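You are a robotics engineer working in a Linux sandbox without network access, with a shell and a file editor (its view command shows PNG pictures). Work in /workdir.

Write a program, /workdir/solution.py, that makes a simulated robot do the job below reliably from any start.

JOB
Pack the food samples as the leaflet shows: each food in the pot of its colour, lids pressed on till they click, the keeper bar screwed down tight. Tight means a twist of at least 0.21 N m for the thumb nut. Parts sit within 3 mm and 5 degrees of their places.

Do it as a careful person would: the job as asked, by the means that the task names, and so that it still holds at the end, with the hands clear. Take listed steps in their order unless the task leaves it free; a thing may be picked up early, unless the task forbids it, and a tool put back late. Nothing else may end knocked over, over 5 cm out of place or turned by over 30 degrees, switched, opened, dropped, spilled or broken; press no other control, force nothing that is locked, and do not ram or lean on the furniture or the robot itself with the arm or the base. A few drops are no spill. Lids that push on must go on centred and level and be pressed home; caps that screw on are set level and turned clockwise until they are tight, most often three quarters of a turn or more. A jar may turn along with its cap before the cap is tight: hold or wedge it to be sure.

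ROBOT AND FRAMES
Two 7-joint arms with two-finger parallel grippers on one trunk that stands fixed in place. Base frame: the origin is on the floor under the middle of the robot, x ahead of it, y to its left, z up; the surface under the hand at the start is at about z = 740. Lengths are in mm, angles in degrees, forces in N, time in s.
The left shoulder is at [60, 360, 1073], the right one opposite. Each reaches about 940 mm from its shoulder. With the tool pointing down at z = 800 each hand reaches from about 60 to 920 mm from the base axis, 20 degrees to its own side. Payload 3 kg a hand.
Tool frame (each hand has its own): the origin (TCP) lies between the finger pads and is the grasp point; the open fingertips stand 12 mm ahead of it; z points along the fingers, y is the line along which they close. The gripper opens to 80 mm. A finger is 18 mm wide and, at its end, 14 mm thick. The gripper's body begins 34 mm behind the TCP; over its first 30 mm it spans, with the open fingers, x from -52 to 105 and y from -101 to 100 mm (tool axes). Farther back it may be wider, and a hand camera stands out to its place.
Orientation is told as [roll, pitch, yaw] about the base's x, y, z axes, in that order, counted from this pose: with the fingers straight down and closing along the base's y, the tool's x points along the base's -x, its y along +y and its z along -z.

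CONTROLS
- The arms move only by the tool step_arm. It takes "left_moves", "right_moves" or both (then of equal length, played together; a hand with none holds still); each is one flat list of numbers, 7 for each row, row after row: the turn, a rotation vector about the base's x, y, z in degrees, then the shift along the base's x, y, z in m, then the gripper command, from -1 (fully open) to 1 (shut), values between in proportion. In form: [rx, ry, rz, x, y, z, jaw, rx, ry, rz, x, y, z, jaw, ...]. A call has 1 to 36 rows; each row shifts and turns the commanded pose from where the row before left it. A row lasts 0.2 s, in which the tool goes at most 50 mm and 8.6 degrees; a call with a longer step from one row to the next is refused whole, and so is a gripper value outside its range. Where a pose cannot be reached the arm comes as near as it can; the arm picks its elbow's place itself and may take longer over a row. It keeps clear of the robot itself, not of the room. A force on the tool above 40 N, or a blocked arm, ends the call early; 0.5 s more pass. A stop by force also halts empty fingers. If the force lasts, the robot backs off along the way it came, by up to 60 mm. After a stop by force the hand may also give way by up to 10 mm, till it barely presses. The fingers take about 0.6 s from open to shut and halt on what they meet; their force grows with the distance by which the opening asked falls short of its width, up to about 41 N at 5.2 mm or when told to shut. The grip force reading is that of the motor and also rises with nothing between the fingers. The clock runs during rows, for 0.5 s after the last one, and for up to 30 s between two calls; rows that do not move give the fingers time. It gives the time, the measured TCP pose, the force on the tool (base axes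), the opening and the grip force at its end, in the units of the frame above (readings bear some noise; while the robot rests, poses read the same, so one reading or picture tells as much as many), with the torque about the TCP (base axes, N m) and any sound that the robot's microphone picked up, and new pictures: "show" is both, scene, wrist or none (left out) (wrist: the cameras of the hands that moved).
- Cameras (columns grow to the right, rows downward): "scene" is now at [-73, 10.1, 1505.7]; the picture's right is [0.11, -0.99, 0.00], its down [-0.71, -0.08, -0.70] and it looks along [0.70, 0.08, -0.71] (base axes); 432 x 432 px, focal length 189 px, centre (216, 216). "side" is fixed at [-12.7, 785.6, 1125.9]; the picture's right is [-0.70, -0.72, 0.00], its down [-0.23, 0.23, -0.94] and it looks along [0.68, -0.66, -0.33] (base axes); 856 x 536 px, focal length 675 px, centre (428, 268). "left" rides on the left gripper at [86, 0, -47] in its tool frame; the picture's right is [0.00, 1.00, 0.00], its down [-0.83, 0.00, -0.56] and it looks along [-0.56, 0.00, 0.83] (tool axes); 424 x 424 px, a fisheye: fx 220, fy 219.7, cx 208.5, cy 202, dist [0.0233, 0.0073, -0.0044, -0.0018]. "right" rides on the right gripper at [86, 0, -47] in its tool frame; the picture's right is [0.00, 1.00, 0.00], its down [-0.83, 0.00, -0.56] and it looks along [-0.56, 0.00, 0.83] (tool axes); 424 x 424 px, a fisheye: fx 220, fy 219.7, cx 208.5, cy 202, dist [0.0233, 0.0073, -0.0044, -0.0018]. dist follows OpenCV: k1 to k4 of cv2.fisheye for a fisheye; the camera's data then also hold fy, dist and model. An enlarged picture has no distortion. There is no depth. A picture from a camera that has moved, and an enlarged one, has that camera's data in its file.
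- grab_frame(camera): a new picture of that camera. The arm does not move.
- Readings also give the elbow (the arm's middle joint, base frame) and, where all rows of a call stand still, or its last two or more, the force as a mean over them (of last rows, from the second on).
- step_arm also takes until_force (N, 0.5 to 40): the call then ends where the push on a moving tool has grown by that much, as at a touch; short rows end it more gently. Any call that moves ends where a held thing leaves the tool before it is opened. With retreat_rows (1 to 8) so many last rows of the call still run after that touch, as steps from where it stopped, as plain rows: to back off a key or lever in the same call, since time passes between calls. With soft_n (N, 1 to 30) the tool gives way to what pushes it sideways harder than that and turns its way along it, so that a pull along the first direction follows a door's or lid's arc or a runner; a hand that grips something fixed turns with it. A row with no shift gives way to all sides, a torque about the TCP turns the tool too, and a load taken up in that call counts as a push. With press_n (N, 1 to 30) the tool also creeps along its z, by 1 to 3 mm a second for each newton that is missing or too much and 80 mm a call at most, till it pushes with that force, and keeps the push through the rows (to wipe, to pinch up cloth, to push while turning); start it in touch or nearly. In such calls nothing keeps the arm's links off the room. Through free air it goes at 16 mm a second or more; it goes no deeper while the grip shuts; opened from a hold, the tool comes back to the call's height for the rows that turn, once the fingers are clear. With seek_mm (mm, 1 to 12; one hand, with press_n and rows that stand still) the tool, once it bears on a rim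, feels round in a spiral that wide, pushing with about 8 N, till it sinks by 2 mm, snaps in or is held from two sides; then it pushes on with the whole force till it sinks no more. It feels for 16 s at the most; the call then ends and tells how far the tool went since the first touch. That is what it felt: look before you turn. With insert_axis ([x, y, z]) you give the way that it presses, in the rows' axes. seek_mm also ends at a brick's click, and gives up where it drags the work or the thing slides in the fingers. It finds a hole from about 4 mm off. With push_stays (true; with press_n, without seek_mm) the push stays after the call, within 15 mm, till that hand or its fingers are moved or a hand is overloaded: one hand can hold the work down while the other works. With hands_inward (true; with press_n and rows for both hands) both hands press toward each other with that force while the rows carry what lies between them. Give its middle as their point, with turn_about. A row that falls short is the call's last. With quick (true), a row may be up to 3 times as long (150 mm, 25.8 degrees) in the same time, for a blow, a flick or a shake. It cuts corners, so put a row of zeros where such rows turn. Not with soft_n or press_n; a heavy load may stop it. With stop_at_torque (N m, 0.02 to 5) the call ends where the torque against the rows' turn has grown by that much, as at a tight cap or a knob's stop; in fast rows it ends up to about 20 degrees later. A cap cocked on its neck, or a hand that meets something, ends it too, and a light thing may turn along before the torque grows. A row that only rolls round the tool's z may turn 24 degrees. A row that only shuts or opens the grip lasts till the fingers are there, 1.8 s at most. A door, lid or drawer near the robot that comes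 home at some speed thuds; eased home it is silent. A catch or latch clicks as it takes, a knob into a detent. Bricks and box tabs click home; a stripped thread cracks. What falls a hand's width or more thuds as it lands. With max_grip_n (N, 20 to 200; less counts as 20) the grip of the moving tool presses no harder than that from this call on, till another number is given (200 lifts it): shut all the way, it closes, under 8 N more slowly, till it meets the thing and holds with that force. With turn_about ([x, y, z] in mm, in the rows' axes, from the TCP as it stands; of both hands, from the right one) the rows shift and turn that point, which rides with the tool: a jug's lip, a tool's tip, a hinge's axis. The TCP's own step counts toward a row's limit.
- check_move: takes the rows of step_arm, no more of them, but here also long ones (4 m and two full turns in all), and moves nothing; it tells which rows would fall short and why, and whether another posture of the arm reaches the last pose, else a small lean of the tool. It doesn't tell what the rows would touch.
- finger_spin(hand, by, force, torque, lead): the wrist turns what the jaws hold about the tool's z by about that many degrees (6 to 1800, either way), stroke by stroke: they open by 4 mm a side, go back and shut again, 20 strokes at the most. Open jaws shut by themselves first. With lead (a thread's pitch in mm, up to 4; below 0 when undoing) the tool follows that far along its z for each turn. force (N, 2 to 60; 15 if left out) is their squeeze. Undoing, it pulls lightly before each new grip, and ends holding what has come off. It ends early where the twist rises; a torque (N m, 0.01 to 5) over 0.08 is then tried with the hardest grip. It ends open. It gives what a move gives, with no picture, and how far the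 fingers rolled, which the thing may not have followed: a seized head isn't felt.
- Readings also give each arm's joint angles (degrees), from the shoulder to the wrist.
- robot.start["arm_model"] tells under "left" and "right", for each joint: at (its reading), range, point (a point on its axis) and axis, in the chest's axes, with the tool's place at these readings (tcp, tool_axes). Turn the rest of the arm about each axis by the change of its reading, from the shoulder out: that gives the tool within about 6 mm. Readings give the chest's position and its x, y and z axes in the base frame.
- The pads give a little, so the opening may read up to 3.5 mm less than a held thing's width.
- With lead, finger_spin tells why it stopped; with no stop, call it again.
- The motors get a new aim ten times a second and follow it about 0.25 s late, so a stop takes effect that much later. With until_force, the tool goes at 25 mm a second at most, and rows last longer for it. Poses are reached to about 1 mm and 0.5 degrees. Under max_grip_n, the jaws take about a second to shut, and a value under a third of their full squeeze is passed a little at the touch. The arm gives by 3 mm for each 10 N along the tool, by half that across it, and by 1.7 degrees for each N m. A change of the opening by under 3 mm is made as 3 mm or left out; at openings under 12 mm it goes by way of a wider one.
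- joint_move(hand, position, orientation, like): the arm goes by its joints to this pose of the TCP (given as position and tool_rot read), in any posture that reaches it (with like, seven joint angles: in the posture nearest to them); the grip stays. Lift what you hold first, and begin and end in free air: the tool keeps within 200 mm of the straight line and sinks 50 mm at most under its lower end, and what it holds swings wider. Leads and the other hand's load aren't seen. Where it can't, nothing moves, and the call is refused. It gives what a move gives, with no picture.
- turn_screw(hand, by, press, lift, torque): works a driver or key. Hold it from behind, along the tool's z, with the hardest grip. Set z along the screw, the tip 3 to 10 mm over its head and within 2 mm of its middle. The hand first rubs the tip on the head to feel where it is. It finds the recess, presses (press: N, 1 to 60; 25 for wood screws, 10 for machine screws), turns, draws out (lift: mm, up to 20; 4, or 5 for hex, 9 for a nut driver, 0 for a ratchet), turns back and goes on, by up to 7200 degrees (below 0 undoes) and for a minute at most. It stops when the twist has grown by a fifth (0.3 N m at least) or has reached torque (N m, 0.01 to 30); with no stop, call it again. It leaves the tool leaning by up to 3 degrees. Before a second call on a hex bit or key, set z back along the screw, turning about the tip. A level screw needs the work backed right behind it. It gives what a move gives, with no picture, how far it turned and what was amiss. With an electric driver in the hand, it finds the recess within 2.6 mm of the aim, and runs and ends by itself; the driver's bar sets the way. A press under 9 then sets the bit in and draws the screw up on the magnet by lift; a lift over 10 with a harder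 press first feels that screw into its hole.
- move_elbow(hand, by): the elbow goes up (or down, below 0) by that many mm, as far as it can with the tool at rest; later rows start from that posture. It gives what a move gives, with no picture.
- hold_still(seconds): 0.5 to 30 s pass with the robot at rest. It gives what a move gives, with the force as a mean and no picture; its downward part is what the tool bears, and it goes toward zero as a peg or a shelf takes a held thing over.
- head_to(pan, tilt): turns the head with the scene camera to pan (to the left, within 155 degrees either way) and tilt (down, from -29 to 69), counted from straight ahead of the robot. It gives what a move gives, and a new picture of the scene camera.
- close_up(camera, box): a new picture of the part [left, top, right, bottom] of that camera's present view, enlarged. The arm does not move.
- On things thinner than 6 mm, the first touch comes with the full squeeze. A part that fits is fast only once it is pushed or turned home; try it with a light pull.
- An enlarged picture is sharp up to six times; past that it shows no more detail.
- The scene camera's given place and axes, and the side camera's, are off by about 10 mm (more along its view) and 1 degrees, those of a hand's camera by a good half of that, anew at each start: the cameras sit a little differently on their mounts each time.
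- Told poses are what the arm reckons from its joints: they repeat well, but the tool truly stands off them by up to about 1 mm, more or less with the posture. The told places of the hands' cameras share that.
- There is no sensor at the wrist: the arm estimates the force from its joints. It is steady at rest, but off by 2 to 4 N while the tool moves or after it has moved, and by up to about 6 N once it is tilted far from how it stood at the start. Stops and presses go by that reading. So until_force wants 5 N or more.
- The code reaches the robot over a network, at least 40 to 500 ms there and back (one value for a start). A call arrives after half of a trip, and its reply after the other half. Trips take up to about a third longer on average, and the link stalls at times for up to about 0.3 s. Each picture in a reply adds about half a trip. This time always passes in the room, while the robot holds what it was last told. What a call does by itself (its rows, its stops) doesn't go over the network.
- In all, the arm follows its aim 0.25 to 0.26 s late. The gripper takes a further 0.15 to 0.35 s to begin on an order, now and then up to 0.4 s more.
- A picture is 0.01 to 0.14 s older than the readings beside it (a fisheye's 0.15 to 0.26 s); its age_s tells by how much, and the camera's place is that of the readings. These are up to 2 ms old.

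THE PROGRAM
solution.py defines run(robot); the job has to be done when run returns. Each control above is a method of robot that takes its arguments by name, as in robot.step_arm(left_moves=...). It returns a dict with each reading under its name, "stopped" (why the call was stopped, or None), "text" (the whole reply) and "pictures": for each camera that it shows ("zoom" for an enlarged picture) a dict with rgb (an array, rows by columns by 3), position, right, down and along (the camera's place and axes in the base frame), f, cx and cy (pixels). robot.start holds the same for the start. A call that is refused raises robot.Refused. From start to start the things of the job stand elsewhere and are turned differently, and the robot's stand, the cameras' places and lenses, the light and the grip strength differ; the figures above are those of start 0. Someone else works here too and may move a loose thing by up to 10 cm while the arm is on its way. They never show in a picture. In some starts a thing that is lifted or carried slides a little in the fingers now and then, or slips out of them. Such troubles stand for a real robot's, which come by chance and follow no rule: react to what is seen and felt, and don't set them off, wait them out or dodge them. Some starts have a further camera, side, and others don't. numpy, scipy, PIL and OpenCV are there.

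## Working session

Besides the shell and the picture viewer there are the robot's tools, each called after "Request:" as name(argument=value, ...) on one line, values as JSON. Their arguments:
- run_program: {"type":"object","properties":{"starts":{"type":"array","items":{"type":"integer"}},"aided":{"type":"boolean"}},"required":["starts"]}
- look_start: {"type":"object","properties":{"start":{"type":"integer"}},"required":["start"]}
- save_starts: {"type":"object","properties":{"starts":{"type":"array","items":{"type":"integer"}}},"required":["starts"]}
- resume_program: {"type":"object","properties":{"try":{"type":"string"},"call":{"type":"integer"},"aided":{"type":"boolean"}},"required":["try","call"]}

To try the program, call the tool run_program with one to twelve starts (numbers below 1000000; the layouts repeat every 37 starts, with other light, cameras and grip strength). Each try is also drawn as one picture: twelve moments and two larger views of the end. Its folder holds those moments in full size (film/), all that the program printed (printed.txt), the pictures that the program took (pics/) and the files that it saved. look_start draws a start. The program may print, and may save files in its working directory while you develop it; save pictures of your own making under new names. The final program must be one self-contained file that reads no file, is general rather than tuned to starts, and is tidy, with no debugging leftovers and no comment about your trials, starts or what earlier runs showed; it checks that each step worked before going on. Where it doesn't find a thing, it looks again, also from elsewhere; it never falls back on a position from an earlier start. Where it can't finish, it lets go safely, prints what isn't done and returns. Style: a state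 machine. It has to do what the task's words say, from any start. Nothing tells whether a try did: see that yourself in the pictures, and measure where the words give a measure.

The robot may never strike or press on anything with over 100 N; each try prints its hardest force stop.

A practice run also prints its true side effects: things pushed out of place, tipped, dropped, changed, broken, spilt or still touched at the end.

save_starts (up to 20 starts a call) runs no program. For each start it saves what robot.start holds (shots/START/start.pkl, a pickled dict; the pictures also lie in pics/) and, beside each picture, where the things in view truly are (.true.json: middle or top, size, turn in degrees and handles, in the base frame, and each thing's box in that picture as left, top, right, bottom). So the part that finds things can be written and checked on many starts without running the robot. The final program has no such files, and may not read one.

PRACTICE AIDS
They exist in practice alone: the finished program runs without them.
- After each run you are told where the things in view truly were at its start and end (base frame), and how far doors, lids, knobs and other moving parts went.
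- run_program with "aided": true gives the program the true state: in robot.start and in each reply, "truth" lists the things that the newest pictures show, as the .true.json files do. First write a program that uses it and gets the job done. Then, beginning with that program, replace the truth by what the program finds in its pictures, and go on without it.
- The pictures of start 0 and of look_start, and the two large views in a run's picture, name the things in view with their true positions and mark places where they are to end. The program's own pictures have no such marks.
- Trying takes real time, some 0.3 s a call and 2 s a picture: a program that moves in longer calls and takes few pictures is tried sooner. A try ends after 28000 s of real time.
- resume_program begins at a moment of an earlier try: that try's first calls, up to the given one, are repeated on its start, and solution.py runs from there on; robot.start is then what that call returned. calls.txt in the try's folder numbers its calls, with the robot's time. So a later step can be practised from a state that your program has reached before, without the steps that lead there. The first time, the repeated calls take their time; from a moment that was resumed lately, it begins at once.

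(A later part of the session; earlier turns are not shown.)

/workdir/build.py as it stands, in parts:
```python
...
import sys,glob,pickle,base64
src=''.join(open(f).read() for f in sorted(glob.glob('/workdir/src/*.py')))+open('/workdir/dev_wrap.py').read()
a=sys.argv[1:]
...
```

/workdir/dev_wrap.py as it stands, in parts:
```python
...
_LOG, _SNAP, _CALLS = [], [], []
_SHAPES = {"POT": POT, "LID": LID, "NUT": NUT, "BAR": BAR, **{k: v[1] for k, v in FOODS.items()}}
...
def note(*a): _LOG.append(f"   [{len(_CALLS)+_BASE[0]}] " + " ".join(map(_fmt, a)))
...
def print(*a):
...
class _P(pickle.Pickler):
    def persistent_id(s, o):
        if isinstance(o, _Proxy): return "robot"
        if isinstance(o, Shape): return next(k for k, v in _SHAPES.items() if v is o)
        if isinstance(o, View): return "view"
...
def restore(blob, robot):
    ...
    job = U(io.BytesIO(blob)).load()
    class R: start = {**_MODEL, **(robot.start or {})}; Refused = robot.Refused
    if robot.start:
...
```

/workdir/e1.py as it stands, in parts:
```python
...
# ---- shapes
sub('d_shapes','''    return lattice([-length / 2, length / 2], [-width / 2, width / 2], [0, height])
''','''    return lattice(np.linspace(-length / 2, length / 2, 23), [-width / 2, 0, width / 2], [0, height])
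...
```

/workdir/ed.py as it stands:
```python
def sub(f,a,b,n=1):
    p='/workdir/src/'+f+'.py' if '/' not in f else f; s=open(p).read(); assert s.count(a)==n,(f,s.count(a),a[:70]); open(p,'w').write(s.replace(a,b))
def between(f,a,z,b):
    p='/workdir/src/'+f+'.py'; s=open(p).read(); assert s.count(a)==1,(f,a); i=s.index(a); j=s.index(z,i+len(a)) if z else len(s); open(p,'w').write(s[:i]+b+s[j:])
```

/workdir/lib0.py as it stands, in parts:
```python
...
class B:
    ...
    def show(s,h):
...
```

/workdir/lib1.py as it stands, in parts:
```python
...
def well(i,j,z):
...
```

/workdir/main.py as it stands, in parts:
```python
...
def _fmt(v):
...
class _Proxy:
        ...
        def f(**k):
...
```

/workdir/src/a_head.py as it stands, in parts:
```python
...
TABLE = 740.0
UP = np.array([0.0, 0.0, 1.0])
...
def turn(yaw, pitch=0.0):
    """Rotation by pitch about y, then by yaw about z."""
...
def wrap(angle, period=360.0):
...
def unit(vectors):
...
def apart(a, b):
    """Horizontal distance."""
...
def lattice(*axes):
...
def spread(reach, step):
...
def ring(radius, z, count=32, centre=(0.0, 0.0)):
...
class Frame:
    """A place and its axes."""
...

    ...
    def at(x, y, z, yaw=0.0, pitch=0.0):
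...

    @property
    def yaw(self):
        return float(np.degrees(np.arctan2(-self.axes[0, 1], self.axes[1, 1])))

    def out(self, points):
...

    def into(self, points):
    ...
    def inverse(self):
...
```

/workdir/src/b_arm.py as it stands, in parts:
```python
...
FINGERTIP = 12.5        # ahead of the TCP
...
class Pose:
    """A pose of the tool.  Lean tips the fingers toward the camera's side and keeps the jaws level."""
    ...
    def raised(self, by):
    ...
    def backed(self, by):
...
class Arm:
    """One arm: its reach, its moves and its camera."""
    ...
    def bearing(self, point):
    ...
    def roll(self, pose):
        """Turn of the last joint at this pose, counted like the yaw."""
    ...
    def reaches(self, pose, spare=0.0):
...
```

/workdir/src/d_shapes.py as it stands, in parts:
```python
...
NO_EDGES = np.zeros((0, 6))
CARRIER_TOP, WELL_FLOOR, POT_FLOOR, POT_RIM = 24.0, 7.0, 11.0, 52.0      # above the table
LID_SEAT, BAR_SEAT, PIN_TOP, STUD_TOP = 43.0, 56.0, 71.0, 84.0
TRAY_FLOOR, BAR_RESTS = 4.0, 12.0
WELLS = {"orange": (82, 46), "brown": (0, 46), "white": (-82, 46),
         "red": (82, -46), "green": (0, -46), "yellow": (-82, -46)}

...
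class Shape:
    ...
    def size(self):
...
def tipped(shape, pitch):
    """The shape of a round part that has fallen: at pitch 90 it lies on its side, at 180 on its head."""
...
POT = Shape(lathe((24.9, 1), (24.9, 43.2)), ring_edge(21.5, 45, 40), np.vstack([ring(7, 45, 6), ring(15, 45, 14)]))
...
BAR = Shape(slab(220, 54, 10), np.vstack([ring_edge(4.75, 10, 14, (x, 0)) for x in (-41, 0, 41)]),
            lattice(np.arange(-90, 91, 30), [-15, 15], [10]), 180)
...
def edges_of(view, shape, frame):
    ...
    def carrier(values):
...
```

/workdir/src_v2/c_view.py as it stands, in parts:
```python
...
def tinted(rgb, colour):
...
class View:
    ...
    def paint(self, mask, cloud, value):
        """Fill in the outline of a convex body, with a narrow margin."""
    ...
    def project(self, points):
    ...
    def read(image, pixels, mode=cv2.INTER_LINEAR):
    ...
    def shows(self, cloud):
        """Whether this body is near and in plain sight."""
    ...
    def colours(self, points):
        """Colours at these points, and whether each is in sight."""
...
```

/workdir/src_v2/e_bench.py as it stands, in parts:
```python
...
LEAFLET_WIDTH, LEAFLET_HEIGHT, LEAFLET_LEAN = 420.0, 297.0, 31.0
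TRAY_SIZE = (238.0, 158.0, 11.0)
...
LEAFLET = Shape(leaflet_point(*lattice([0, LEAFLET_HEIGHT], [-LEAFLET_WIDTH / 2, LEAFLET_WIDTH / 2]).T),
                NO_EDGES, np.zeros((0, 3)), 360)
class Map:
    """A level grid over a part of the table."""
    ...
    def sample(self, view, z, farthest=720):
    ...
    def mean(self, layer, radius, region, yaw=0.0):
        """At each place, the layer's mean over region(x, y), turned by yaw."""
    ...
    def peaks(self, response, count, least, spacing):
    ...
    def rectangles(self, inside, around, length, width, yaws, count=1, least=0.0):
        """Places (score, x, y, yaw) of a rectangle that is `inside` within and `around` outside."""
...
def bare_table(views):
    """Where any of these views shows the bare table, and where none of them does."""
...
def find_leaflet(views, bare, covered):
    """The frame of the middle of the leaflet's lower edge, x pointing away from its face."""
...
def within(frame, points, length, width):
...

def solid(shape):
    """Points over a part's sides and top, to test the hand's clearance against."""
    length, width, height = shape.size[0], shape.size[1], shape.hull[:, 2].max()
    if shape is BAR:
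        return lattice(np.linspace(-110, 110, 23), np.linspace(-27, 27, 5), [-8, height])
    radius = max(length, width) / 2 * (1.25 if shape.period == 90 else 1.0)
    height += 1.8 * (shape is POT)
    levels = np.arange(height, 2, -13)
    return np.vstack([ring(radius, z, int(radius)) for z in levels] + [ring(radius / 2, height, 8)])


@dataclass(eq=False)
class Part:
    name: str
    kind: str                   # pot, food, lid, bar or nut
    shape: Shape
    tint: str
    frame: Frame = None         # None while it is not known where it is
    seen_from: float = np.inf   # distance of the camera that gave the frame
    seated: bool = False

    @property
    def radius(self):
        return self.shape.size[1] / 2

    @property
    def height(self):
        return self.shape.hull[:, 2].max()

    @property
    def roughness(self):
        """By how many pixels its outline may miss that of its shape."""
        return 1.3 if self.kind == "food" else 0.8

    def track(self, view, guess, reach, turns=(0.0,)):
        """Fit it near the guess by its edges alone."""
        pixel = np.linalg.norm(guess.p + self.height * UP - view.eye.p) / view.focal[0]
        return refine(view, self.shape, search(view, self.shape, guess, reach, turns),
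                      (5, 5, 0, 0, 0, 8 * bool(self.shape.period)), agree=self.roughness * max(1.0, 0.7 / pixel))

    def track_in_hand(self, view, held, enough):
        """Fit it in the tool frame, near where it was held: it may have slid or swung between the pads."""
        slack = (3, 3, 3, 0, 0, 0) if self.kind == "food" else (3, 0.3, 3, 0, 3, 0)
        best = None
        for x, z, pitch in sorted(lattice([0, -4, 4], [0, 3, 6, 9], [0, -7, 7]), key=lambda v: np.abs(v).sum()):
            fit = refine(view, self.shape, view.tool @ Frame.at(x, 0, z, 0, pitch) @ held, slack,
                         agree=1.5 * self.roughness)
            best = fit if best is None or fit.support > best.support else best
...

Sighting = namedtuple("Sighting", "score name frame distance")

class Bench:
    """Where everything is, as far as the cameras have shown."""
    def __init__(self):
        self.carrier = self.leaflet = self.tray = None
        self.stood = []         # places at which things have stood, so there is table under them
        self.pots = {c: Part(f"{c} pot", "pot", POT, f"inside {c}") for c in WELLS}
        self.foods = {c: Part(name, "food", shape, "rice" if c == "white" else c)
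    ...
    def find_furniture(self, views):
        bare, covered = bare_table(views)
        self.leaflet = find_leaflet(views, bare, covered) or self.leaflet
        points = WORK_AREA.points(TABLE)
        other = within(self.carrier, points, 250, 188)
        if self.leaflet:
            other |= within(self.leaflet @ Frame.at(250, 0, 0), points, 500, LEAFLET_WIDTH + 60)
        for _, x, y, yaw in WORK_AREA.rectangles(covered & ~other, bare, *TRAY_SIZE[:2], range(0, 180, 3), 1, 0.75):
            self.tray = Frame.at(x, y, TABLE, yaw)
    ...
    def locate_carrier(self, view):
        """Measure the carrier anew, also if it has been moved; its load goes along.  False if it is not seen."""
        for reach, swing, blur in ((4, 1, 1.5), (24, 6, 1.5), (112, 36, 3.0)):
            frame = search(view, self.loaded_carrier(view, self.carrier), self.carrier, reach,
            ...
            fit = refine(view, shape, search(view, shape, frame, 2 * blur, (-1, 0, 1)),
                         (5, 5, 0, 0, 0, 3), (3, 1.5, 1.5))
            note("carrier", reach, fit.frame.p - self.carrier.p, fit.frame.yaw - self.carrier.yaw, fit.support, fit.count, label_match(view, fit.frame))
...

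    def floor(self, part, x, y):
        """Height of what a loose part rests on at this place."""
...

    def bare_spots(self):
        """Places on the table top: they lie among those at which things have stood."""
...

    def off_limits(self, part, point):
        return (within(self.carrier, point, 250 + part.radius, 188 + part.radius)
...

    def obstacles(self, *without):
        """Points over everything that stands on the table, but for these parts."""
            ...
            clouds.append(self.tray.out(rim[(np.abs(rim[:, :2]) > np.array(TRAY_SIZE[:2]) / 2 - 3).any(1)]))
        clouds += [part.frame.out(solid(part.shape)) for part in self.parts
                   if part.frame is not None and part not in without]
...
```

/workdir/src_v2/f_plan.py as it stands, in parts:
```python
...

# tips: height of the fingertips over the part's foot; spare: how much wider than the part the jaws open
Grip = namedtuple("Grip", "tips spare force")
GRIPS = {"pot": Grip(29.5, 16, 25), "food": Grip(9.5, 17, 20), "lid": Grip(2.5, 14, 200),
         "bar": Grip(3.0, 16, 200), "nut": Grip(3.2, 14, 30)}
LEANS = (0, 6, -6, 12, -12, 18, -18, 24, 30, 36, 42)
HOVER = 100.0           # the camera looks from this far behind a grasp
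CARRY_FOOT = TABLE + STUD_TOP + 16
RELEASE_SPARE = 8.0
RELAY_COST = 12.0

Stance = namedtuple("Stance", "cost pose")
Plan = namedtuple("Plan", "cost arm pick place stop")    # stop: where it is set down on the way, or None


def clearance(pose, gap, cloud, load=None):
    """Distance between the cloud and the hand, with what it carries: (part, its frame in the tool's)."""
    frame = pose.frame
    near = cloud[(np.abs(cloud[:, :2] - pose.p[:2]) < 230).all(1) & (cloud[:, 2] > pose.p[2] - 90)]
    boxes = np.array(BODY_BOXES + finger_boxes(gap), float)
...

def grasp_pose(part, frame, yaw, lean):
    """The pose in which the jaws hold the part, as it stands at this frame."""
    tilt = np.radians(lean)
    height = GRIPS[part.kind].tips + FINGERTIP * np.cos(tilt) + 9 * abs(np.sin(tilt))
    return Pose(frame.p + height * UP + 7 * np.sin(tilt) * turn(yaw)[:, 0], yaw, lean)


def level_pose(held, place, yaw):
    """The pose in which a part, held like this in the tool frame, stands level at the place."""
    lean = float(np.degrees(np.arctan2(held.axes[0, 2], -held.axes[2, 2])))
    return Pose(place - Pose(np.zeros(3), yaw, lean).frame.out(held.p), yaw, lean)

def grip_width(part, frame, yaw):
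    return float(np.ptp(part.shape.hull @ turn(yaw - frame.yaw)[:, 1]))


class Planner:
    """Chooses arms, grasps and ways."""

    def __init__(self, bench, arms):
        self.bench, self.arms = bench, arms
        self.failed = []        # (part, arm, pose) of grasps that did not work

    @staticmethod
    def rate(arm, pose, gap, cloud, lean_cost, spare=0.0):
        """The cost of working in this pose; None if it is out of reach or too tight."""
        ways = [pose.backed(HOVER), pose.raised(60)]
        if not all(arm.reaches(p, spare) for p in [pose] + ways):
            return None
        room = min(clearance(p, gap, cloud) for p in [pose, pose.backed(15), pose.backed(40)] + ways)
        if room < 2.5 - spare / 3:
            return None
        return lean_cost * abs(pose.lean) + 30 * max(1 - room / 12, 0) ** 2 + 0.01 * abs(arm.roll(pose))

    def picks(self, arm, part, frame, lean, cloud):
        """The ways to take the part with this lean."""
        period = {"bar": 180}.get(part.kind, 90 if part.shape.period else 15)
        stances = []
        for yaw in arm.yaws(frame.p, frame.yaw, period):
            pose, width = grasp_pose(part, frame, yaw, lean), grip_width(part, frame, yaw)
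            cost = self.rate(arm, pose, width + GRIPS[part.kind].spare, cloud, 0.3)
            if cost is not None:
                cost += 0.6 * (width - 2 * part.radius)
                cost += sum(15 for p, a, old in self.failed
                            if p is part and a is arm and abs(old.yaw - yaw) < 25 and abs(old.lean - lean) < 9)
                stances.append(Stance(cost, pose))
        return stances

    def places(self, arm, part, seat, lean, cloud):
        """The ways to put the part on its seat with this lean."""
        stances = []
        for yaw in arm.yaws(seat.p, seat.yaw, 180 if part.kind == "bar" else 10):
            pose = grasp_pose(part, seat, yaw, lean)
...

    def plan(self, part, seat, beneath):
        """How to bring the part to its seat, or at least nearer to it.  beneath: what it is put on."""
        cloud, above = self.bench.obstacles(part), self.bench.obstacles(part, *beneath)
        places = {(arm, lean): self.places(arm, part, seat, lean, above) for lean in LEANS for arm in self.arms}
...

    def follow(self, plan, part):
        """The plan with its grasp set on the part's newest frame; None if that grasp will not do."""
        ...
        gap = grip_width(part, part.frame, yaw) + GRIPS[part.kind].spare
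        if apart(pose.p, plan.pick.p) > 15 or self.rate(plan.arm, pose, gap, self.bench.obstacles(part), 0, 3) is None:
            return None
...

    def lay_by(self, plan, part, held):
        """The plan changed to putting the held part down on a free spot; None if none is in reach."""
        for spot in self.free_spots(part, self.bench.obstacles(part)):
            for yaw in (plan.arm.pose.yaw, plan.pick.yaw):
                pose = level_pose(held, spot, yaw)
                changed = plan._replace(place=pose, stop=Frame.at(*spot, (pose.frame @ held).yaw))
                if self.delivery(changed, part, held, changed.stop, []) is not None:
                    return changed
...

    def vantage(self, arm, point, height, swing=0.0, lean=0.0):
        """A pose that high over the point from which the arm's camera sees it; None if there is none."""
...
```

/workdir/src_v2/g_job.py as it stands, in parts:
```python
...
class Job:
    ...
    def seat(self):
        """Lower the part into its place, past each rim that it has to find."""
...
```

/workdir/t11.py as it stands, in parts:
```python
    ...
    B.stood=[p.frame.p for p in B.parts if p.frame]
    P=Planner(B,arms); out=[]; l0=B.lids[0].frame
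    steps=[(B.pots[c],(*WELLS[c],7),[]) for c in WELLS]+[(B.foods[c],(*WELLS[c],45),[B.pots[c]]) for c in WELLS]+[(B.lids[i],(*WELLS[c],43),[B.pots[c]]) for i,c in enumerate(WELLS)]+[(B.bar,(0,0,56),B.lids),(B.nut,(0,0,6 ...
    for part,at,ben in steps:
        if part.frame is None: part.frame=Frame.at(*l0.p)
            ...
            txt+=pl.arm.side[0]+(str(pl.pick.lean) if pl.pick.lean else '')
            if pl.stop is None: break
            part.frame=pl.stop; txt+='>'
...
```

```bash
cd /workdir; cat > e2.py <<'E'
from ed import *
between('e_bench','def solid(shape):','    @property\n    def radius(self):','''def solid(shape):
    """Points over a part's sides and top, to test the hand's clearance against."""
    length, width, height = shape.size[0], shape.size[1], shape.hull[:, 2].max()
    if shape is BAR:
        return shape.hull
    if shape.pitch == 90:
        return np.vstack([shape.hull, shape.hull * [0, 1, 1]])
    radius = max(length, width) / 2 * (1.25 if shape.period == 90 else 1.0)
    height += 1.8 * (shape is POT)
    levels = np.arange(height, 2, -13)
    return np.vstack([ring(radius, z, int(radius)) for z in levels] + [ring(radius / 2, height, 8)])


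def hollowness(view, end):
    """How much darker a pot's end is within its rim: 0 for its base, 1 for its mouth."""
    (inside, _), (rim, _) = view.colours(end.out(POT.skin * [1, 1, 0])), view.colours(end.out(ring(23.1, 0)))
    return float(np.clip(4 * (np.median(rim.max(1)) / max(np.median(inside, 0).max(), 1.0) - 1), 0, 1))


@dataclass(eq=False)
class Part:
    name: str
    kind: str                   # pot, food, lid, bar or nut
    form: Shape                 # as it stands upright
    colour: str
    frame: Frame = None         # None while it is not known where it is
    pitch: int = 0              # how far it is tipped over
    seen_from: float = np.inf   # distance of the camera that gave the frame
    seated: bool = False

    @property
    def shape(self):
        return tipped(self.form, self.pitch)

    @property
    def tint(self):
        return f"inside {self.colour}" if self.shape is POT else self.colour

    @property
    def postures(self):
        """The ways in which it may come to rest after a fall."""
        pitches = {"pot": (0, 90, 180), "food": (0,) if self.form.period else (0, 90)}.get(self.kind, (0,))
        return [replace(self, pitch=pitch) for pitch in pitches]

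''')
sub('e_bench','''        slack = (3, 3, 3, 0, 0, 0) if self.kind == "food" else (3, 0.3, 3, 0, 3, 0)
''','')
sub('e_bench','''@ held, slack,
                         agree=1.5 * self.roughness)''','''@ held,
                         (3, 0.3, 3, 0, 3, 0), agree=1.2)''')
sub('e_bench','"score name frame distance"','"score name pitch frame distance"')
sub('e_bench','self.carrier = self.leaflet = self.tray = None','self.carrier = self.leaflet = self.tray = self.stand = None')
sub('e_bench','POT, f"inside {c}") for','POT, c) for')
sub('e_bench','''        self.leaflet = find_leaflet(views, bare, covered) or self.leaflet
        points =''','''        self.leaflet = find_leaflet(views, bare, covered) or self.leaflet
        self.find_tray(views)

    def find_tray(self, views):
        bare, covered = bare_table(views)
        points =''')
sub('e_bench','''        bare, covered = bare_table(views)
        self.leaflet = find_leaflet(views, bare, covered) or self.leaflet
''','''        self.leaflet = find_leaflet(views, *bare_table(views)) or self.leaflet
''')
sub('e_bench','''        for reach, swing, blur in ((4''','''        pixel = np.linalg.norm(self.carrier.out([0, 0, POT_RIM]) - view.eye.p) / view.focal[0]
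        for reach, swing, blur in ((4''')
sub('e_bench','(5, 5, 0, 0, 0, 3), (3, 1.5, 1.5))','(5, 5, 0, 0, 0, 3), (3, 1.5, 1.5), agree=np.clip(0.8 / pixel, 0.8, 1.3))')
between('e_bench','    def floor(self, part, x, y):','    def bare_spots','''    def floors(self, part, point):
        """Heights of what a loose part may rest on at this place."""
        if part.kind == "bar":
            return [TABLE + BAR_RESTS, TABLE]
        if within(self.carrier, point, *CARRIER_SIZE):
            return [TABLE + CARRIER_TOP, TABLE + WELL_FLOOR]
        if self.tray and within(self.tray, point, TRAY_SIZE[0] - 16, TRAY_SIZE[1] - 16):
            return [TABLE + TRAY_FLOOR]
        return [TABLE]

''')
between('e_bench','    def off_limits(self','    def obstacles(self','''    def behind_leaflet(self, point):
        return bool(self.leaflet and within(self.leaflet @ Frame.at(400, 0, 0), point, 800, LEAFLET_WIDTH))

    @staticmethod
    def likeness(view, part, frame):
        """How well the colours in and round the part's outline suit it, from 0 to 1."""
        shape = part.shape
        rgb, seen = view.colours(frame.out(shape.skin))
        if seen.mean() < 0.4:
            return 0.0
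        share, own = tinted(rgb, part.tint)[seen].mean(), np.median(rgb[seen], 0)
        if shape is POT:
            rim, _ = view.colours(frame.out(ring(23.1, 45)))
            near = np.linalg.norm(frame.p - view.eye.p) < 260
            return max(share * hollowness(view, frame.moved(45 * UP)),
                       near * tinted(rim, f"rim {part.colour}").mean() * 0.8)
        if part.kind == "pot":
            facing = unit(frame.into(view.eye.p) - shape.middle) @ shape.axis
            end = frame @ Frame.at(*(shape.middle + np.sign(facing) * 22 * shape.axis), 0, part.pitch)
            wrong = abs((facing > 0) - hollowness(view, end))
            plain = np.clip(2.5 * abs(facing) - 0.5, 0, 1)
            share = min(1.4 * share, 1.0) * (1 - 0.7 * (plain * wrong + (1 - plain) * 0.4))
        if part.kind == "nut":
            hole, _ = view.colours(frame.out([[0, 0, 15.0]]))
            share *= 1.0 if hole.max() < 0.85 * own.max() else 0.3
        _, points, _ = edges_of(view, replace(shape, marks=NO_EDGES), frame)
        rgb, seen = view.colours(points + 6 * unit(points - frame.out(shape.middle)) * [1, 1, 0.5])
        pale = part.tint in ("white", "rice")
        same = np.linalg.norm(rgb - own, axis=1) < 16 if pale else tinted(rgb, part.tint)
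        return share * np.clip(1.25 - 2 * (same & seen).mean(), 0, 1)

    def measure(self, view, part, guess, reach):
        """The part's frame near the guess, and how sure that is, from 0 to 1."""
        swing, step = {"food": (min(part.shape.period / 2, 90), 9), "bar": (4, 2)}.get(part.kind, (27, 9))
        fit = part.track(view, guess, reach, spread(swing * bool(part.shape.period), step))
        return fit.frame, float(fit.support * self.likeness(view, part, fit.frame))

    @staticmethod
    def candidates(area, part, mask, seen):
        """Places (x, y, yaws) at which the mask of the part's colour has about its size."""
        if part.kind == "bar":
            return [(x, y, [yaw]) for _, x, y, yaw in
                    area.rectangles(mask, seen & ~mask, 220, 54, range(0, 180, 6), 2, 0.75)]
        inner, outer = {"pot": (0, 20), "lid": (20, 28)}.get(part.kind, (0, 12))
        response = (area.mean(mask, outer, lambda x, y: (np.hypot(x, y) >= inner) & (np.hypot(x, y) < outer))
                    - area.mean(mask, outer + 24, lambda x, y: np.abs(np.hypot(x, y) - outer - 17) < 6) * 0.8)
        yaws = range(0, 360, 45) if part.kind == "pot" and part.shape.period else [0]
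        return [(x, y, yaws) for x, y, _ in area.peaks(response, 10, 0.3, 2.4 * outer)]

    def sighting(self, view, part, point, yaws):
        """The best fit of the part on the ray through this point of its colour."""
        level = part.height / 2 if part.kind == "food" or part.pitch else part.height
        ray, fits = point - view.eye.p, []
        for floor in self.floors(part, point):
            x, y, _ = point + ray * (floor + level - point[2]) / ray[2]
            fits += [self.measure(view, part, Frame.at(x, y, floor, yaw), 11) for yaw in yaws]
        frame, score = max(fits, key=lambda fit: fit[1])
        score *= 0.7 if part.kind == "food" and frame.p[2] != TABLE + TRAY_FLOOR else 1.0
        return Sighting(score, part.name, part.pitch, frame, np.linalg.norm(frame.p - view.eye.p))

    def sightings(self, view, parts, lost):
        """Every place in this view that looks like one of these parts.  The lost one may have fallen."""
        x, y, z = view.eye.p
        farthest = min(2.2 * (z - TABLE), 560)
        area = Map((x - farthest, x + farthest), (y - farthest, y + farthest), 3.0)
        explained, found = np.zeros_like(view.clear), []
        if self.leaflet:
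            view.paint(explained, self.leaflet.out(LEAFLET.hull), 1)
        for part in self.parts:
            if part.seated:
                view.paint(explained, part.frame.out(part.shape.hull), 1)
        sought = list({part.name: part for part in parts}.values()) + (lost.postures[1:] if lost else [])
        for kind, level in (("pot", 45), ("lid", 11), ("bar", 20), ("nut", 12), ("food", 17)):
            rgb, seen = area.sample(view, TABLE + level, farthest)
            seen &= view.read(explained, view.project(area.points(TABLE + level)), cv2.INTER_NEAREST) == 0
            for part in (part for part in sought if part.kind == kind):
                for u, v, yaws in self.candidates(area, part, seen & tinted(rgb, part.tint), seen):
                    point, strayed = np.array([u, v, TABLE + level]), lost and part.name == lost.name
                    if self.behind_leaflet(point) or (
                            not strayed and within(self.carrier, point, *np.add(CARRIER_SIZE, part.radius))):
                        continue
                    sighting = self.sighting(view, part, point, yaws)
                    if sighting.score > (0.4 if strayed else 0.25):
                        found.append(sighting)
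                    if sighting.score > 0.55 and kind != "food":
                        view.paint(explained, sighting.frame.out(part.shape.hull), 1)
        return found

    def update(self, views, lost=None):
        """Take up where these views show the loose parts to be."""
        loose, groups = [part for part in self.parts if not part.seated and not part.pitch], []
        for sighting in sorted((s for view in views for s in self.sightings(view, loose, lost)),
                               key=lambda s: -s.score):
            group = next((g for g in groups if (g[0].name, g[0].pitch) == (sighting.name, sighting.pitch)
                          and apart(g[0].frame.p, sighting.frame.p) < 14), None)
            groups.append([sighting]) if group is None else group.append(sighting)
        ranked = sorted((max(group, key=lambda s: s.score / (1 if s.pitch else s.distance))._replace(
            score=group[0].score + 0.2 * sum(s.score for s in group[1:])) for group in groups), key=lambda s: -s.score)
        if lost:
            note("lost", lost.name, *[f"{s.pitch}:{s.frame.p.round()} y{s.frame.yaw:.0f} {s.score:.2f}" for s in ranked if s.name == lost.name][:5])

        def stays(part):
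            return [s for s in ranked if s.name == part.name and apart(s.frame.p, part.frame.p) < 20]

        def gone(part):
            return not stays(part) and any(view.shows(part.frame.out(part.shape.hull)) for view in views)

        unknown = [part for part in loose if part.frame is None]
        moved = [part for part in loose if part.frame is not None and gone(part)]
        for part in loose:
            if part.frame is not None and stays(part) and stays(part)[0].score > 0.45:
                best = stays(part)[0]
                if best.distance < part.seen_from or apart(best.frame.p, part.frame.p) > 8:
                    part.frame, part.seen_from = best.frame, best.distance
        for sighting in ranked:
            part = next((p for p in moved * (sighting.score > 0.6) + unknown if p.name == sighting.name), None)
            if part and not any(apart(other.frame.p, sighting.frame.p) < 0.8 * (other.radius + part.radius)
                                for other in self.parts if other.frame is not None and other not in moved):
                part.frame, part.pitch, part.seen_from = sighting.frame, sighting.pitch, sighting.distance
                (moved if part in moved else unknown).remove(part)
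        if self.bar.frame and self.bar.frame.p[2] == TABLE + BAR_RESTS:
            self.stand = self.bar.frame

''')
sub('e_bench','''        clouds += [part.frame.out(solid''','''        if self.stand:
            clouds.append(self.stand.out(np.vstack([lattice([-76, -66, 66, 76], spread(30, 10), [0]),
                                                    lattice(spread(60, 15), [-8, 8], [-8])])))
        clouds += [part.frame.out(solid''')
sub('e_bench','other = within(self.carrier, points, 250, 188)','other = within(self.carrier, points, *CARRIER_SIZE)')
sub('d_shapes','TRAY_FLOOR, BAR_RESTS = 4.0, 12.0\n','TRAY_FLOOR, BAR_RESTS = 4.0, 12.0\nCARRIER_SIZE = (250.0, 188.0)\n')
# dev wrapper
sub('/workdir/dev_wrap.py','''if isinstance(o, Shape): return next(k for k, v in _SHAPES.items() if v is o)''','''if isinstance(o, Shape): return next(k for k, v in _SHAPES.items() if v is o)  # forms only''')
sub('/workdir/dev_wrap.py','''    class R: start''','''    for p in job.bench.parts:
        if "shape" in vars(p): p.form = vars(p).pop("shape"); p.colour = vars(p).pop("tint").replace("inside ", ""); p.pitch = 0
    if "stand" not in vars(job.bench): job.bench.stand = None; job.planner.failed = []
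    class R: start''')
E
python3 e2.py; cat > t24.py <<'E'
from tr import *
ims=[]
for s,n0,c in ((14,48,'orange'),(15,92,'white')):
    T=Trace(f'025_start{s}'); j=T.job(n0,'SEARCH'); B=j.bench; L=[n for n in T.looks() if n>n0][:9]
    for k in (0,3,6):
        part=B.pots[c]; part.frame=None; part.pitch=0
        V=[T.view(n,j) for n in L[k:k+3]]; t=time.time(); B.update(V,part); print(main._LOG[-1],'%.0fs'%(time.time()-t))
        if k==0:
            for v in V:
                print([(p.pitch,round(s.score,2),round(s.frame.yaw)) for p in part.postures for s in [B.sighting(v,p,part.frame.p+[0,0,25],range(0,360,45) if p.pitch==90 else [0])]], [round(B.likeness(v,part,part.frame@Frame.at(0,0,0,a)),2) for a in (0,180)])
                ims.append(show(v,part.shape,part.frame,200,'%.0f'%part.frame.yaw))
cv2.imwrite('v.png',np.hstack(ims))
E
python3 t24.py
```

```text
   [0] lost orange pot 90:[755. 523. 740.] y-130 0.97 180:[756. 525. 740.] y-0 0.45 4s
[(0, 0.0, 0), (90, 0.66, -132), (180, 0.38, 0)] [np.float64(0.69), np.float64(0.73)]
[(0, 0.0, 0), (90, 0.7, -130), (180, 0.41, 0)] [np.float64(0.81), np.float64(0.58)]
[(0, 0.0, 0), (90, 0.62, 52), (180, 0.34, 0)] [np.float64(0.72), np.float64(0.72)]
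   [0] lost orange pot 90:[756. 523. 740.] y-130 0.83 180:[758. 525. 740.] y-0 0.60 4s
   [0] lost orange pot 90:[758. 523. 740.] y-132 0.61 4s
   [0] lost white pot 90:[812. 529. 740.] y33 1.27 180:[815. 532. 740.] y-0 0.70 8s
[(0, 0.0, 0), (90, 0.95, 33), (180, 0.46, 0)] [np.float64(1.0), np.float64(0.3)]
[(0, 0.0, 0), (90, 0.84, 32), (180, 0.5, 0)] [np.float64(0.94), np.float64(0.36)]
[(0, 0.0, 0), (90, 0.76, 31), (180, 0.43, 0)] [np.float64(0.83), np.float64(0.56)]
   [0] lost white pot 90:[812. 530. 740.] y33 1.19 180:[815. 532. 740.] y-0 0.90 7s
   [0] lost white pot 90:[816. 530. 740.] y37 0.97 180:[815. 536. 740.] y-0 0.54 180:[829. 532. 740.] y-0 0.46 90:[330. 280. 740.] y-89 0.43 8s
```

View /workdir/v.png

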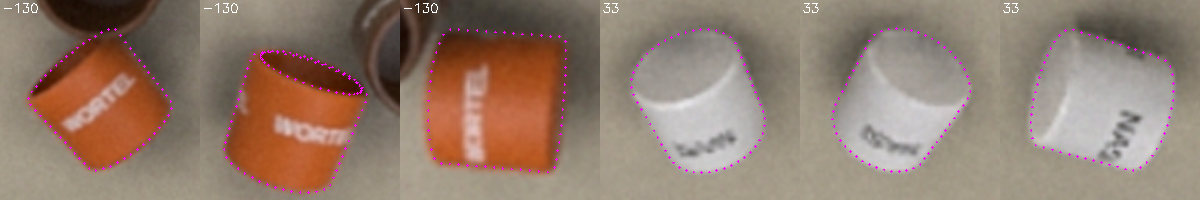

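```bash
cd /workdir; cat > e3.py <<'E'
from ed import *
sub('e_bench','''if sighting.score > (0.4 if strayed else 0.25):''','''if sighting.score > 0.25:''')
sub('e_bench','''            if part and not any(apart(other.frame.p, sighting.frame.p) < 0.8 * (other.radius + part.radius)
                                for other in self.parts if other.frame is not None and other not in moved):
''','''            if part and sighting.score > 0.5 * bool(lost) and not any(
                    apart(other.frame.p, sighting.frame.p) < 0.8 * (other.radius + part.radius)
                    for other in self.parts if other.frame is not None and other not in moved):
''')
between('f_plan','# tips: height','def clearance(','''# tips: height of the fingertips over the part's foot; spare: how much wider than the part the jaws open
Grip = namedtuple("Grip", "tips spare force")
GRIPS = {"pot": Grip(29.5, 16, 25), "food": Grip(9.5, 17, None), "lid": Grip(2.5, 14, 200),
         "bar": Grip(3.0, 16, 200), "nut": Grip(3.2, 14, 30)}
LYING_POT_TIPS = {"across": 17.0, "along": 36.0}
LEANS = (0, 6, -6, 12, -12, 18, -18, 24, 30, 36, 42)
RIGHTING_LEANS = (0, -12, 12, -21, 24, -30, 36, 48)
BAR_SKEWS = (0, 12, -12, 24, -24)       # jaws set askew let a lean bring a far bar into reach
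HOVER = 100.0           # the camera looks from this far behind a grasp
CARRY_FOOT = TABLE + STUD_TOP + 16
RELEASE_SPARE = 8.0
RELAY_COST = 12.0

Stance = namedtuple("Stance", "cost pose")
Plan = namedtuple("Plan", "cost arm pick place stop")    # stop: where it is set down on the way, or None


''')
between('f_plan','def grasp_pose(','def level_pose','''def grasp_pose(part, frame, yaw, lean):
    """The pose in which the jaws hold the part, as it stands at this frame."""
    tilt, tips = np.radians(lean), GRIPS[part.kind].tips
    if part.kind == "pot" and part.pitch == 90:
        tips = LYING_POT_TIPS["across" if abs(wrap(yaw - frame.yaw, 180)) < 45 else "along"]
    height = tips + FINGERTIP * np.cos(tilt) + 9 * abs(np.sin(tilt))
    return Pose(frame.p + height * UP + 7 * np.sin(tilt) * turn(yaw)[:, 0], yaw, lean)


''')
between('f_plan','def grip_width(','    def plan(self, part, seat','''def grip_width(part, frame, yaw):
    skew = turn(yaw - frame.yaw)
    if part.kind == "bar":
        return (2 * part.radius + 14 * abs(skew[1, 0])) / abs(skew[0, 0])
    return float(np.ptp(part.shape.hull @ skew[:, 1]))


def turned_over(part, held, lean):
    """A held round part's pitch, and its frame in the tool's, once the tool has this lean."""
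    tool = Pose(np.zeros(3), 0, lean).frame
    middle, axis = (tool @ held).out(part.shape.middle), (tool @ held).axes @ part.shape.axis
    pitch = int(round(np.degrees(np.arctan2(np.hypot(axis[0], axis[1]), axis[2]))))
    frame = Frame.at(*(middle - tipped(part.form, pitch).middle), np.degrees(np.arctan2(axis[1], axis[0])))
    return pitch, tool.inverse() @ frame


class Planner:
    """Chooses arms, grasps and ways."""

    def __init__(self, bench, arms):
        self.bench, self.arms = bench, arms
        self.failed = []        # (arm, pose) in which the present step has gone wrong

    def rate(self, arm, pose, gap, cloud, lean_cost, spare=0.0):
        """The cost of working in this pose; None if it is out of reach or too tight."""
        ways = [pose.backed(HOVER), pose.raised(60)]
        if not all(arm.reaches(p, spare) for p in [pose] + ways):
            return None
        room = min(clearance(p, gap, cloud) for p in [pose, pose.backed(15), pose.backed(40)] + ways)
        if room < 2.5 - spare / 3:
            return None
        failures = sum(other is arm and apart(old.p, pose.p) < 30 and abs(old.yaw - pose.yaw) < 25
                       and abs(old.lean - pose.lean) < 9 for other, old in self.failed)
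        return (lean_cost * abs(pose.lean) + 30 * max(1 - room / 12, 0) ** 2 + 0.01 * abs(arm.roll(pose))
                + 15 * failures)

    def picks(self, arm, part, frame, lean, cloud, skews=(0,)):
        """The ways to take the part with this lean."""
        period = {"bar": 180}.get(part.kind, 90 if part.shape.period else 15)
        stances = []
        for yaw in (yaw for skew in skews for yaw in arm.yaws(frame.p, frame.yaw + skew, period)):
            pose, width = grasp_pose(part, frame, yaw, lean), grip_width(part, frame, yaw)
            cost = self.rate(arm, pose, min(width + GRIPS[part.kind].spare, 80), cloud, 0.3)
            if cost is not None:
                stances.append(Stance(cost + (2.0 if any(skews) else 0.6) * abs(width - 2 * part.radius), pose))
        return stances

    def places(self, arm, part, seat, lean, cloud):
        """The ways to put the part on its seat with this lean."""
        stances = []
        for yaw in arm.yaws(seat.p, seat.yaw, 180 if part.kind == "bar" else 10):
            pose = grasp_pose(part, seat, yaw, lean)
            if part.kind == "nut" and (lean or abs(arm.roll(pose) - arm.roll_range.mean()) > 50):
                continue
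            cost = self.rate(arm, pose, 2 * part.radius + RELEASE_SPARE, cloud, 0.4 if part.kind == "food" else 1.0)
            if cost is not None:
                stances.append(Stance(cost, pose))
        return stances

    @staticmethod
    def pair(arm, part, frame, seat, picks, places):
        """The best plan out of these picks and places."""
        def cost(pick, place):
            swing = place.pose.yaw - pick.pose.yaw
            askew = part.shape.period and abs(wrap(frame.yaw + swing - seat.yaw, part.shape.period)) > 1
            return pick.cost + place.cost + 0.01 * (abs(swing) + abs(pick.pose.yaw - arm.pose.yaw)) + 5 * askew

        plans = [Plan(cost(pick, place), arm, pick.pose, place.pose, None) for pick in picks for place in places]
        return min(plans, key=lambda plan: plan.cost, default=None)

    def direct(self, part, frame, seat, cloud, places):
        best = None
        for (arm, lean), stances in places.items():
            if best is None or min(stance.cost for stance in stances) + 0.3 * abs(lean) < best.cost:
                plan = self.pair(arm, part, frame, seat, self.picks(arm, part, frame, lean, cloud), stances)
                if plan and (best is None or plan.cost < best.cost):
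                    best = plan
        return best

    def free_spots(self, part, cloud):
        """Empty places to set the part down on, the near and roomy ones first.  Food stays on its tray."""
        bench = self.bench
        if part.kind == "food" and bench.tray:
            spots = bench.tray.out(lattice(spread(84, 21), spread(44, 22), [TRAY_FLOOR]))
            cloud = cloud[cloud[:, 2] > TABLE + TRAY_SIZE[2] + 1]
        else:
            spots = bench.bare_spots()
        yaws = part.frame.yaw + np.arange(0, 180, 45 if part.kind == "bar" else 180)
        wanted, rated = 120 if part.pitch else 40, []
        for frame in (Frame.at(*spot, yaw) for spot in spots for yaw in yaws):
            room = np.linalg.norm(np.maximum(np.abs(frame.into(cloud)) - part.shape.size / 2, 0)[:, :2], axis=1).min()
            if room > 20:
                rated.append((apart(frame.p, part.frame.p) - 4 * min(room, wanted), frame))
        return [frame for _, frame in sorted(rated, key=lambda entry: entry[0])]

    def relay(self, part, seat, cloud, places, limit):
        """A plan that first takes the part to a spot from which it can be seated well."""
        skews = BAR_SKEWS if part.kind == "bar" else (0,)
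        picks = {(arm, lean): self.picks(arm, part, part.frame, lean, cloud, skews)
                 for lean in LEANS for arm in self.arms}
        picks = {key: sorted(stances, key=lambda stance: stance.cost)[:4] for key, stances in picks.items() if stances}
        order = sorted(picks, key=lambda key: picks[key][0].cost)[:4]
        easiest = min(stance.cost for stances in places.values() for stance in stances)
        good = {key: stances for key, stances in places.items() if min(s.cost for s in stances) < easiest + 3}
        best, found = None, 0
        for stop in self.free_spots(part, cloud) if order else ():
            onward = self.direct(part, stop, seat, cloud, good)
            for arm, lean in order if onward else ():
                plan = self.pair(arm, part, part.frame, stop, picks[arm, lean], self.picks(arm, part, stop, lean, cloud))
                cost = plan.cost - 0.3 * abs(lean) + onward.cost + RELAY_COST if plan else np.inf
                found += bool(plan)
                if cost < (best.cost if best else limit):
                    best = plan._replace(cost=cost, stop=stop)
            if found > 24:
                break
        return best

    def put_down(self, arm, part, held, yaw, spots, cloud):
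        """The pose and the spot for setting down a part that is held like this; None if there are none."""
        def cost(pose):
            mouth = (pose.frame @ held).yaw - arm.bearing(pose.p) - 180     # a lying pot is to face the arm
            rating = self.rate(arm, pose, 2 * part.radius + 2 * RELEASE_SPARE, cloud, 0)
            return np.inf if rating is None else (rating + 0.01 * abs(pose.yaw - yaw)
                                                  + 0.05 * abs(wrap(mouth)) * (part.pitch > 45))

        for spot in spots:
            first = spot.yaw - (level_pose(held, spot.p, 0).frame @ held).yaw
            pose = min((level_pose(held, spot.p, yaw) for yaw in
                        arm.yaws(spot.p, first, 180 if part.kind == "bar" else 30)), key=cost)
            if cost(pose) < 10:
                return pose, spot
        return None

    def righting(self, part):
        """A plan that takes a fallen pot to a free spot, turned toward upright as far as the room allows."""
        cloud, options = self.bench.obstacles(part), []
        for arm, lean in ((arm, lean) for arm in self.arms for lean in RIGHTING_LEANS):
            for pick in sorted(self.picks(arm, part, part.frame, lean, cloud), key=lambda pick: pick.cost)[:4]:
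                for last_lean in RIGHTING_LEANS:
                    pitch, held = turned_over(part, pick.pose.frame.inverse() @ part.frame, last_lean)
                    tilt = wrap(pitch, 90)      # what is left for it to fall by when it is let go
                    if abs(tilt) < 34 and pitch - tilt <= part.pitch:
                        cost = pick.cost + 0.3 * abs(last_lean) + pitch - tilt + abs(tilt)
                        options.append((cost, arm, pick.pose, replace(part, pitch=pitch), held))
        spots = self.free_spots(part, cloud)[:40:2]
        for cost, arm, pick, turned, held in sorted(options, key=lambda option: option[0])[:30]:
            landing = self.put_down(arm, turned, held, pick.yaw, spots, cloud)
            if landing:
                return Plan(cost, arm, pick, *landing)
        return None

''')
sub('f_plan','''        cloud, above = self.bench''','''        if part.kind == "pot" and part.pitch:
            return self.righting(part)
        cloud, above = self.bench''')
between('f_plan','    def follow(self, plan, part):','        if apart(pose.p','''    def follow(self, plan, part, swing):
        """The plan with its grasp set on the part's newest frame, which has turned by swing; None if it will not do."""
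        yaw = plan.pick.yaw + (wrap(swing, 90) if part.shape.period else 0)
        pose = grasp_pose(part, part.frame, yaw, plan.pick.lean)
        gap = min(grip_width(part, part.frame, yaw) + GRIPS[part.kind].spare, 80)
''')
between('f_plan','    def lay_by(self','    def vantage(','''    def lay_by(self, plan, part, held):
        """The plan changed to putting the held part down on a free spot; None if none is in reach."""
        cloud = self.bench.obstacles(part)
        landing = self.put_down(plan.arm, part, held, plan.arm.pose.yaw, self.free_spots(part, cloud), cloud)
        return landing and Plan(plan.cost, plan.arm, plan.pick, *landing)

''')
E
python3 e3.py; cat > t25.py <<'E'
from tr import *
for s,n0,c in ((14,48,'orange'),(15,92,'white')):
    T=Trace(f'025_start{s}'); j=T.job(n0,'SEARCH'); B=j.bench; L=[n for n in T.looks() if n>n0][:3]
    part=B.pots[c]; part.frame=None; part.pitch=0
    B.update([T.view(n,j) for n in L],part)
    for pitch,dy in ((90,0),(90,180),(90,90),(90,-45),(180,0)):
        f0=part.frame; part.pitch=pitch; part.frame=f0@Frame.at(0,0,0,dy)
        for k in range(3):
            t=time.time(); pl=j.planner.plan(part,None,[])
            if not pl: print('none'); break
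            p2,h=turned_over(part,pl.pick.frame.inverse()@part.frame,pl.place.lean)
            print(s,part.pitch,round(part.frame.yaw),pl.arm.side,round(pl.cost),main._fmt(pl.pick),main._fmt(pl.place),p2,'%.0fs'%(time.time()-t))
            part.pitch=int(p2-wrap(p2,90)); f=pl.place.frame@h; part.frame=Frame.at(*f.p,f.yaw)
            if not part.pitch: break
        part.frame=f0
E
python3 t25.py; sed -i 's/for part,at,ben in steps:/for part,at,ben in steps:\n        if part.kind!="bar" and os.environ.get("BAR"): part.frame=B.carrier@Frame.at(*at); part.seated=True; continue/; s/    P=Planner/    B.stand=B.bar.frame; P=Planner/; s/if pl.stop is None: break/txt+="(%d)"%wrap(pl.pick.yaw-part.frame.yaw,180) if part.kind=="bar" else ""\n            if pl.stop is None: break\n            txt+=str(pl.stop.p[:2])+"%d"%pl.stop.yaw/' t11.py; BAR=1 python3 t11.py | awk '{printf "%s ; ", $0}'
```

```text
14 90 -130 left 55 <[754. 522. 771.] y50 l-12> <[778. 584. 775.] y110 l48> 30 0s
14 90 50 left 49 <[756. 525. 771.] y-130 l-12> <[778. 584. 775.] y110 l48> 30 0s
14 90 -40 left 95 <[755. 523. 788.] y50 l0> <[780. 580. 788.] y-70 l0> 90 0s
14 90 -160 left 53 <[779. 580. 771.] y20 l-12> <[778. 584. 775.] y110 l48> 30 0s
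14 90 -175 left 48 <[754. 523. 771.] y5 l-12> <[777. 584. 775.] y125 l48> 30 0s
14 180 -130 left 131 <[752. 521. 785.] y35 l-30> <[772. 601. 777.] y110 l48> 102 0s
14 90 -70 left 42 <[781. 577. 772.] y110 l-30> <[778. 586. 771.] y110 l48> 12 0s
15 90 33 left 90 <[812. 529. 770.] y33 l0> <[720. 520. 770.] y-147 l0> 90 0s
15 90 -147 left 36 <[717. 518. 772.] y33 l-30> <[720. 527. 771.] y93 l48> 12 0s
15 90 -147 left 36 <[809. 527. 772.] y33 l-30> <[720. 527. 771.] y93 l48> 12 0s
15 90 123 left 36 <[810. 532. 772.] y-57 l-30> <[720. 513. 771.] y-87 l48> 12 0s
15 90 -12 left 90 <[812. 529. 770.] y-12 l0> <[720. 520. 770.] y-162 l0> 90 0s
15 90 -162 left 35 <[717. 519. 772.] y18 l-30> <[718. 526. 771.] y108 l48> 12 0s
15 180 33 left 125 <[809. 528. 785.] y18 l-30> <[719. 542. 777.] y93 l48> 102 0s
15 90 -87 left 36 <[720. 515. 772.] y-87 l48> <[720. 526. 772.] y-87 l-30> 12 0sTraceback (most recent call last):
  File "/workdir/t11.py", line 31, in <module>
    print(s,' '.join(out[:6]),'|',' '.join(out[6:12]),'|',' '.join(out[12:18]),'|',*out[18:],'%.0fs'%(time.time()-t0),flush=True)
    ~~~~~^^^^^^^^^^^^^^^^^^^^^^^^^^^^^^^^^^^^^^^^^^^^^^^^^^^^^^^^^^^^^^^^^^^^^^^^^^^^^^^^^^^^^^^^^^^^^^^^^^^^^^^^^^^^^^^^^^^^^^^^
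TypeError: print() got an unexpected keyword argument 'flush'
```

```bash
cd /workdir; sed -i 's/,flush=True//' t11.py; BAR=1 python3 t11.py | awk '{printf "%s ; ", $0}'
```

```text
0 NONE |  |  | 0s ; 1 NONE |  |  | 0s ; 2 NONE |  |  | 0s ; 3 NONE |  |  | 0s ; 4 NONE |  |  | 0s ; 5 NONE |  |  | 0s ; 6 NONE |  |  | 0s ; 7 NONE |  |  | 0s ; 8 NONE |  |  | 0s ; 9 NONE |  |  | 0s ; 10 NONE |  |  | 0s ; 11 NONE |  |  | 0s ; 12 NONE |  |  | 0s ; 13 NONE |  |  | 0s ; 14 NONE |  |  | 0s ; 15 NONE |  |  | 0s ; 16 NONE |  |  | 0s ; 17 NONE |  |  | 0s ; 18 NONE |  |  | 0s ; 19 NONE |  |  | 0s ; 20 NONE |  |  | 0s ; 21 NONE |  |  | 0s ; 22 NONE |  |  | 0s ; 23 NONE |  |  | 0s ; 24 NONE |  |  | 0s ; 25 NONE |  |  | 0s ; 26 NONE |  |  | 0s ; 27 NONE |  |  | 0s ; 28 NONE |  |  | 0s ; 29 NONE |  |  | 0s ; 30 NONE |  |  | 0s ; 31 NONE |  |  | 0s ; 32 NONE |  |  | 0s ; 33 NONE |  |  | 0s ; 34 NONE |  |  | 0s ; 35 NONE |  |  | 0s ; 36 NONE |  |  | 0s ; 
```

```bash
cd /workdir; sed -i 's/part.frame=B.carrier@Frame.at(\*at); part.seated=True; continue/part.frame=B.carrier@Frame.at(*at).moved([0,0,-34*(part.kind=="food")]); part.seated=True; continue/' t11.py; BAR=1 python3 t11.py | tr -d '|' | tr -s ' '| awk '{printf "%s ; ", $0}'
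```

```text
0 r(0) 0s ; 1 r-6(0)[600. 220.]-105>l(0) 1s ; 2 r(0) 0s ; 3 r-12(-12)[540. 280.]-81>l(0) 1s ; 4 r(0) 0s ; 5 r(0) 0s ; 6 r(0) 0s ; 7 r(0) 0s ; 8 r(0) 0s ; 9 r(0) 0s ; 10 r(0) 0s ; 11 r(0) 0s ; 12 r(0) 0s ; 13 r(0) 0s ; 14 r(0) 0s ; 15 r(0) 0s ; 16 r(0) 0s ; 17 r(0) 0s ; 18 l(0) 0s ; 19 r(0) 0s ; 20 r(0) 0s ; 21 r(0) 0s ; 22 r(0) 0s ; 23 r(0) 0s ; 24 NONE 0s ; 25 r(0) 0s ; 26 r-6(0) 0s ; 27 r(0)[480. 220.]-81>l(0) 1s ; 28 r(0) 0s ; 29 r(0) 0s ; 30 r(0) 0s ; 31 r-6(0) 0s ; 32 r(0) 0s ; 33 l(0) 0s ; 34 r-6(0) 0s ; 35 r-18(-12)[570. 310.]45>l(0) 1s ; 36 r(0) 0s ; 
```

```bash
cd /workdir; cat > t26.py <<'E'
from tr import *
class R: pass
r=R(); r.start=pickle.load(open(f'shots/24/start.pkl','rb')); arm=Arm(r,'right'); B=Bench(); F=Frame.at(905,-200,752,-89)
for skew in (-30,-24,24,30):
  for yaw in arm.yaws(F.p,F.yaw+skew,180):
    o=[]
    for lean in (-36,-30,-24,-18,18,30,42,48):
        p=grasp_pose(B.bar,F,yaw,lean); x,y,z=p.frame.into(arm.shoulder); o.append(round(np.hypot(np.hypot(x,y)-88,z+207)))
    print(skew,yaw,o,round(arm.roll(p)))
T=Trace('025_start10'); j=T.job(T.snaps[-3][0]); B=j.bench; B.stand=B.bar.frame
print(B.bar.frame.p,B.bar.frame.yaw,B.leaflet.p,B.leaflet.yaw)
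pl=j.planner.plan(B.bar,j.seat_frame,j.beneath); print(pl and (pl.arm.side,main._fmt(pl.pick),main._fmt(pl.place),pl.stop and (pl.stop.p,pl.stop.yaw)))
E
python3 t26.py
```

```text
-30 61.0 [720, 726, 734, 743, 822, 855, 888, 904] 48
-24 67.0 [728, 733, 740, 748, 817, 846, 876, 890] 53
24 -65.0 [762, 763, 764, 766, 797, 813, 831, 841] -66
24 115.0 [822, 813, 805, 797, 766, 763, 763, 765] 84
30 -59.0 [751, 753, 756, 760, 803, 824, 845, 857] -62
30 121.0 [834, 824, 813, 803, 760, 753, 750, 750] 88
[ 755.98 -113.8   752.  ] 90.7271344378738 [826.  94. 740.] -7.0
('right', '<[ 755. -116.  770.] y67 l-18>', '<[448. 308. 758.] y46 l-18>', (array([450., 310., 740.]), -134.27286556212619))
```

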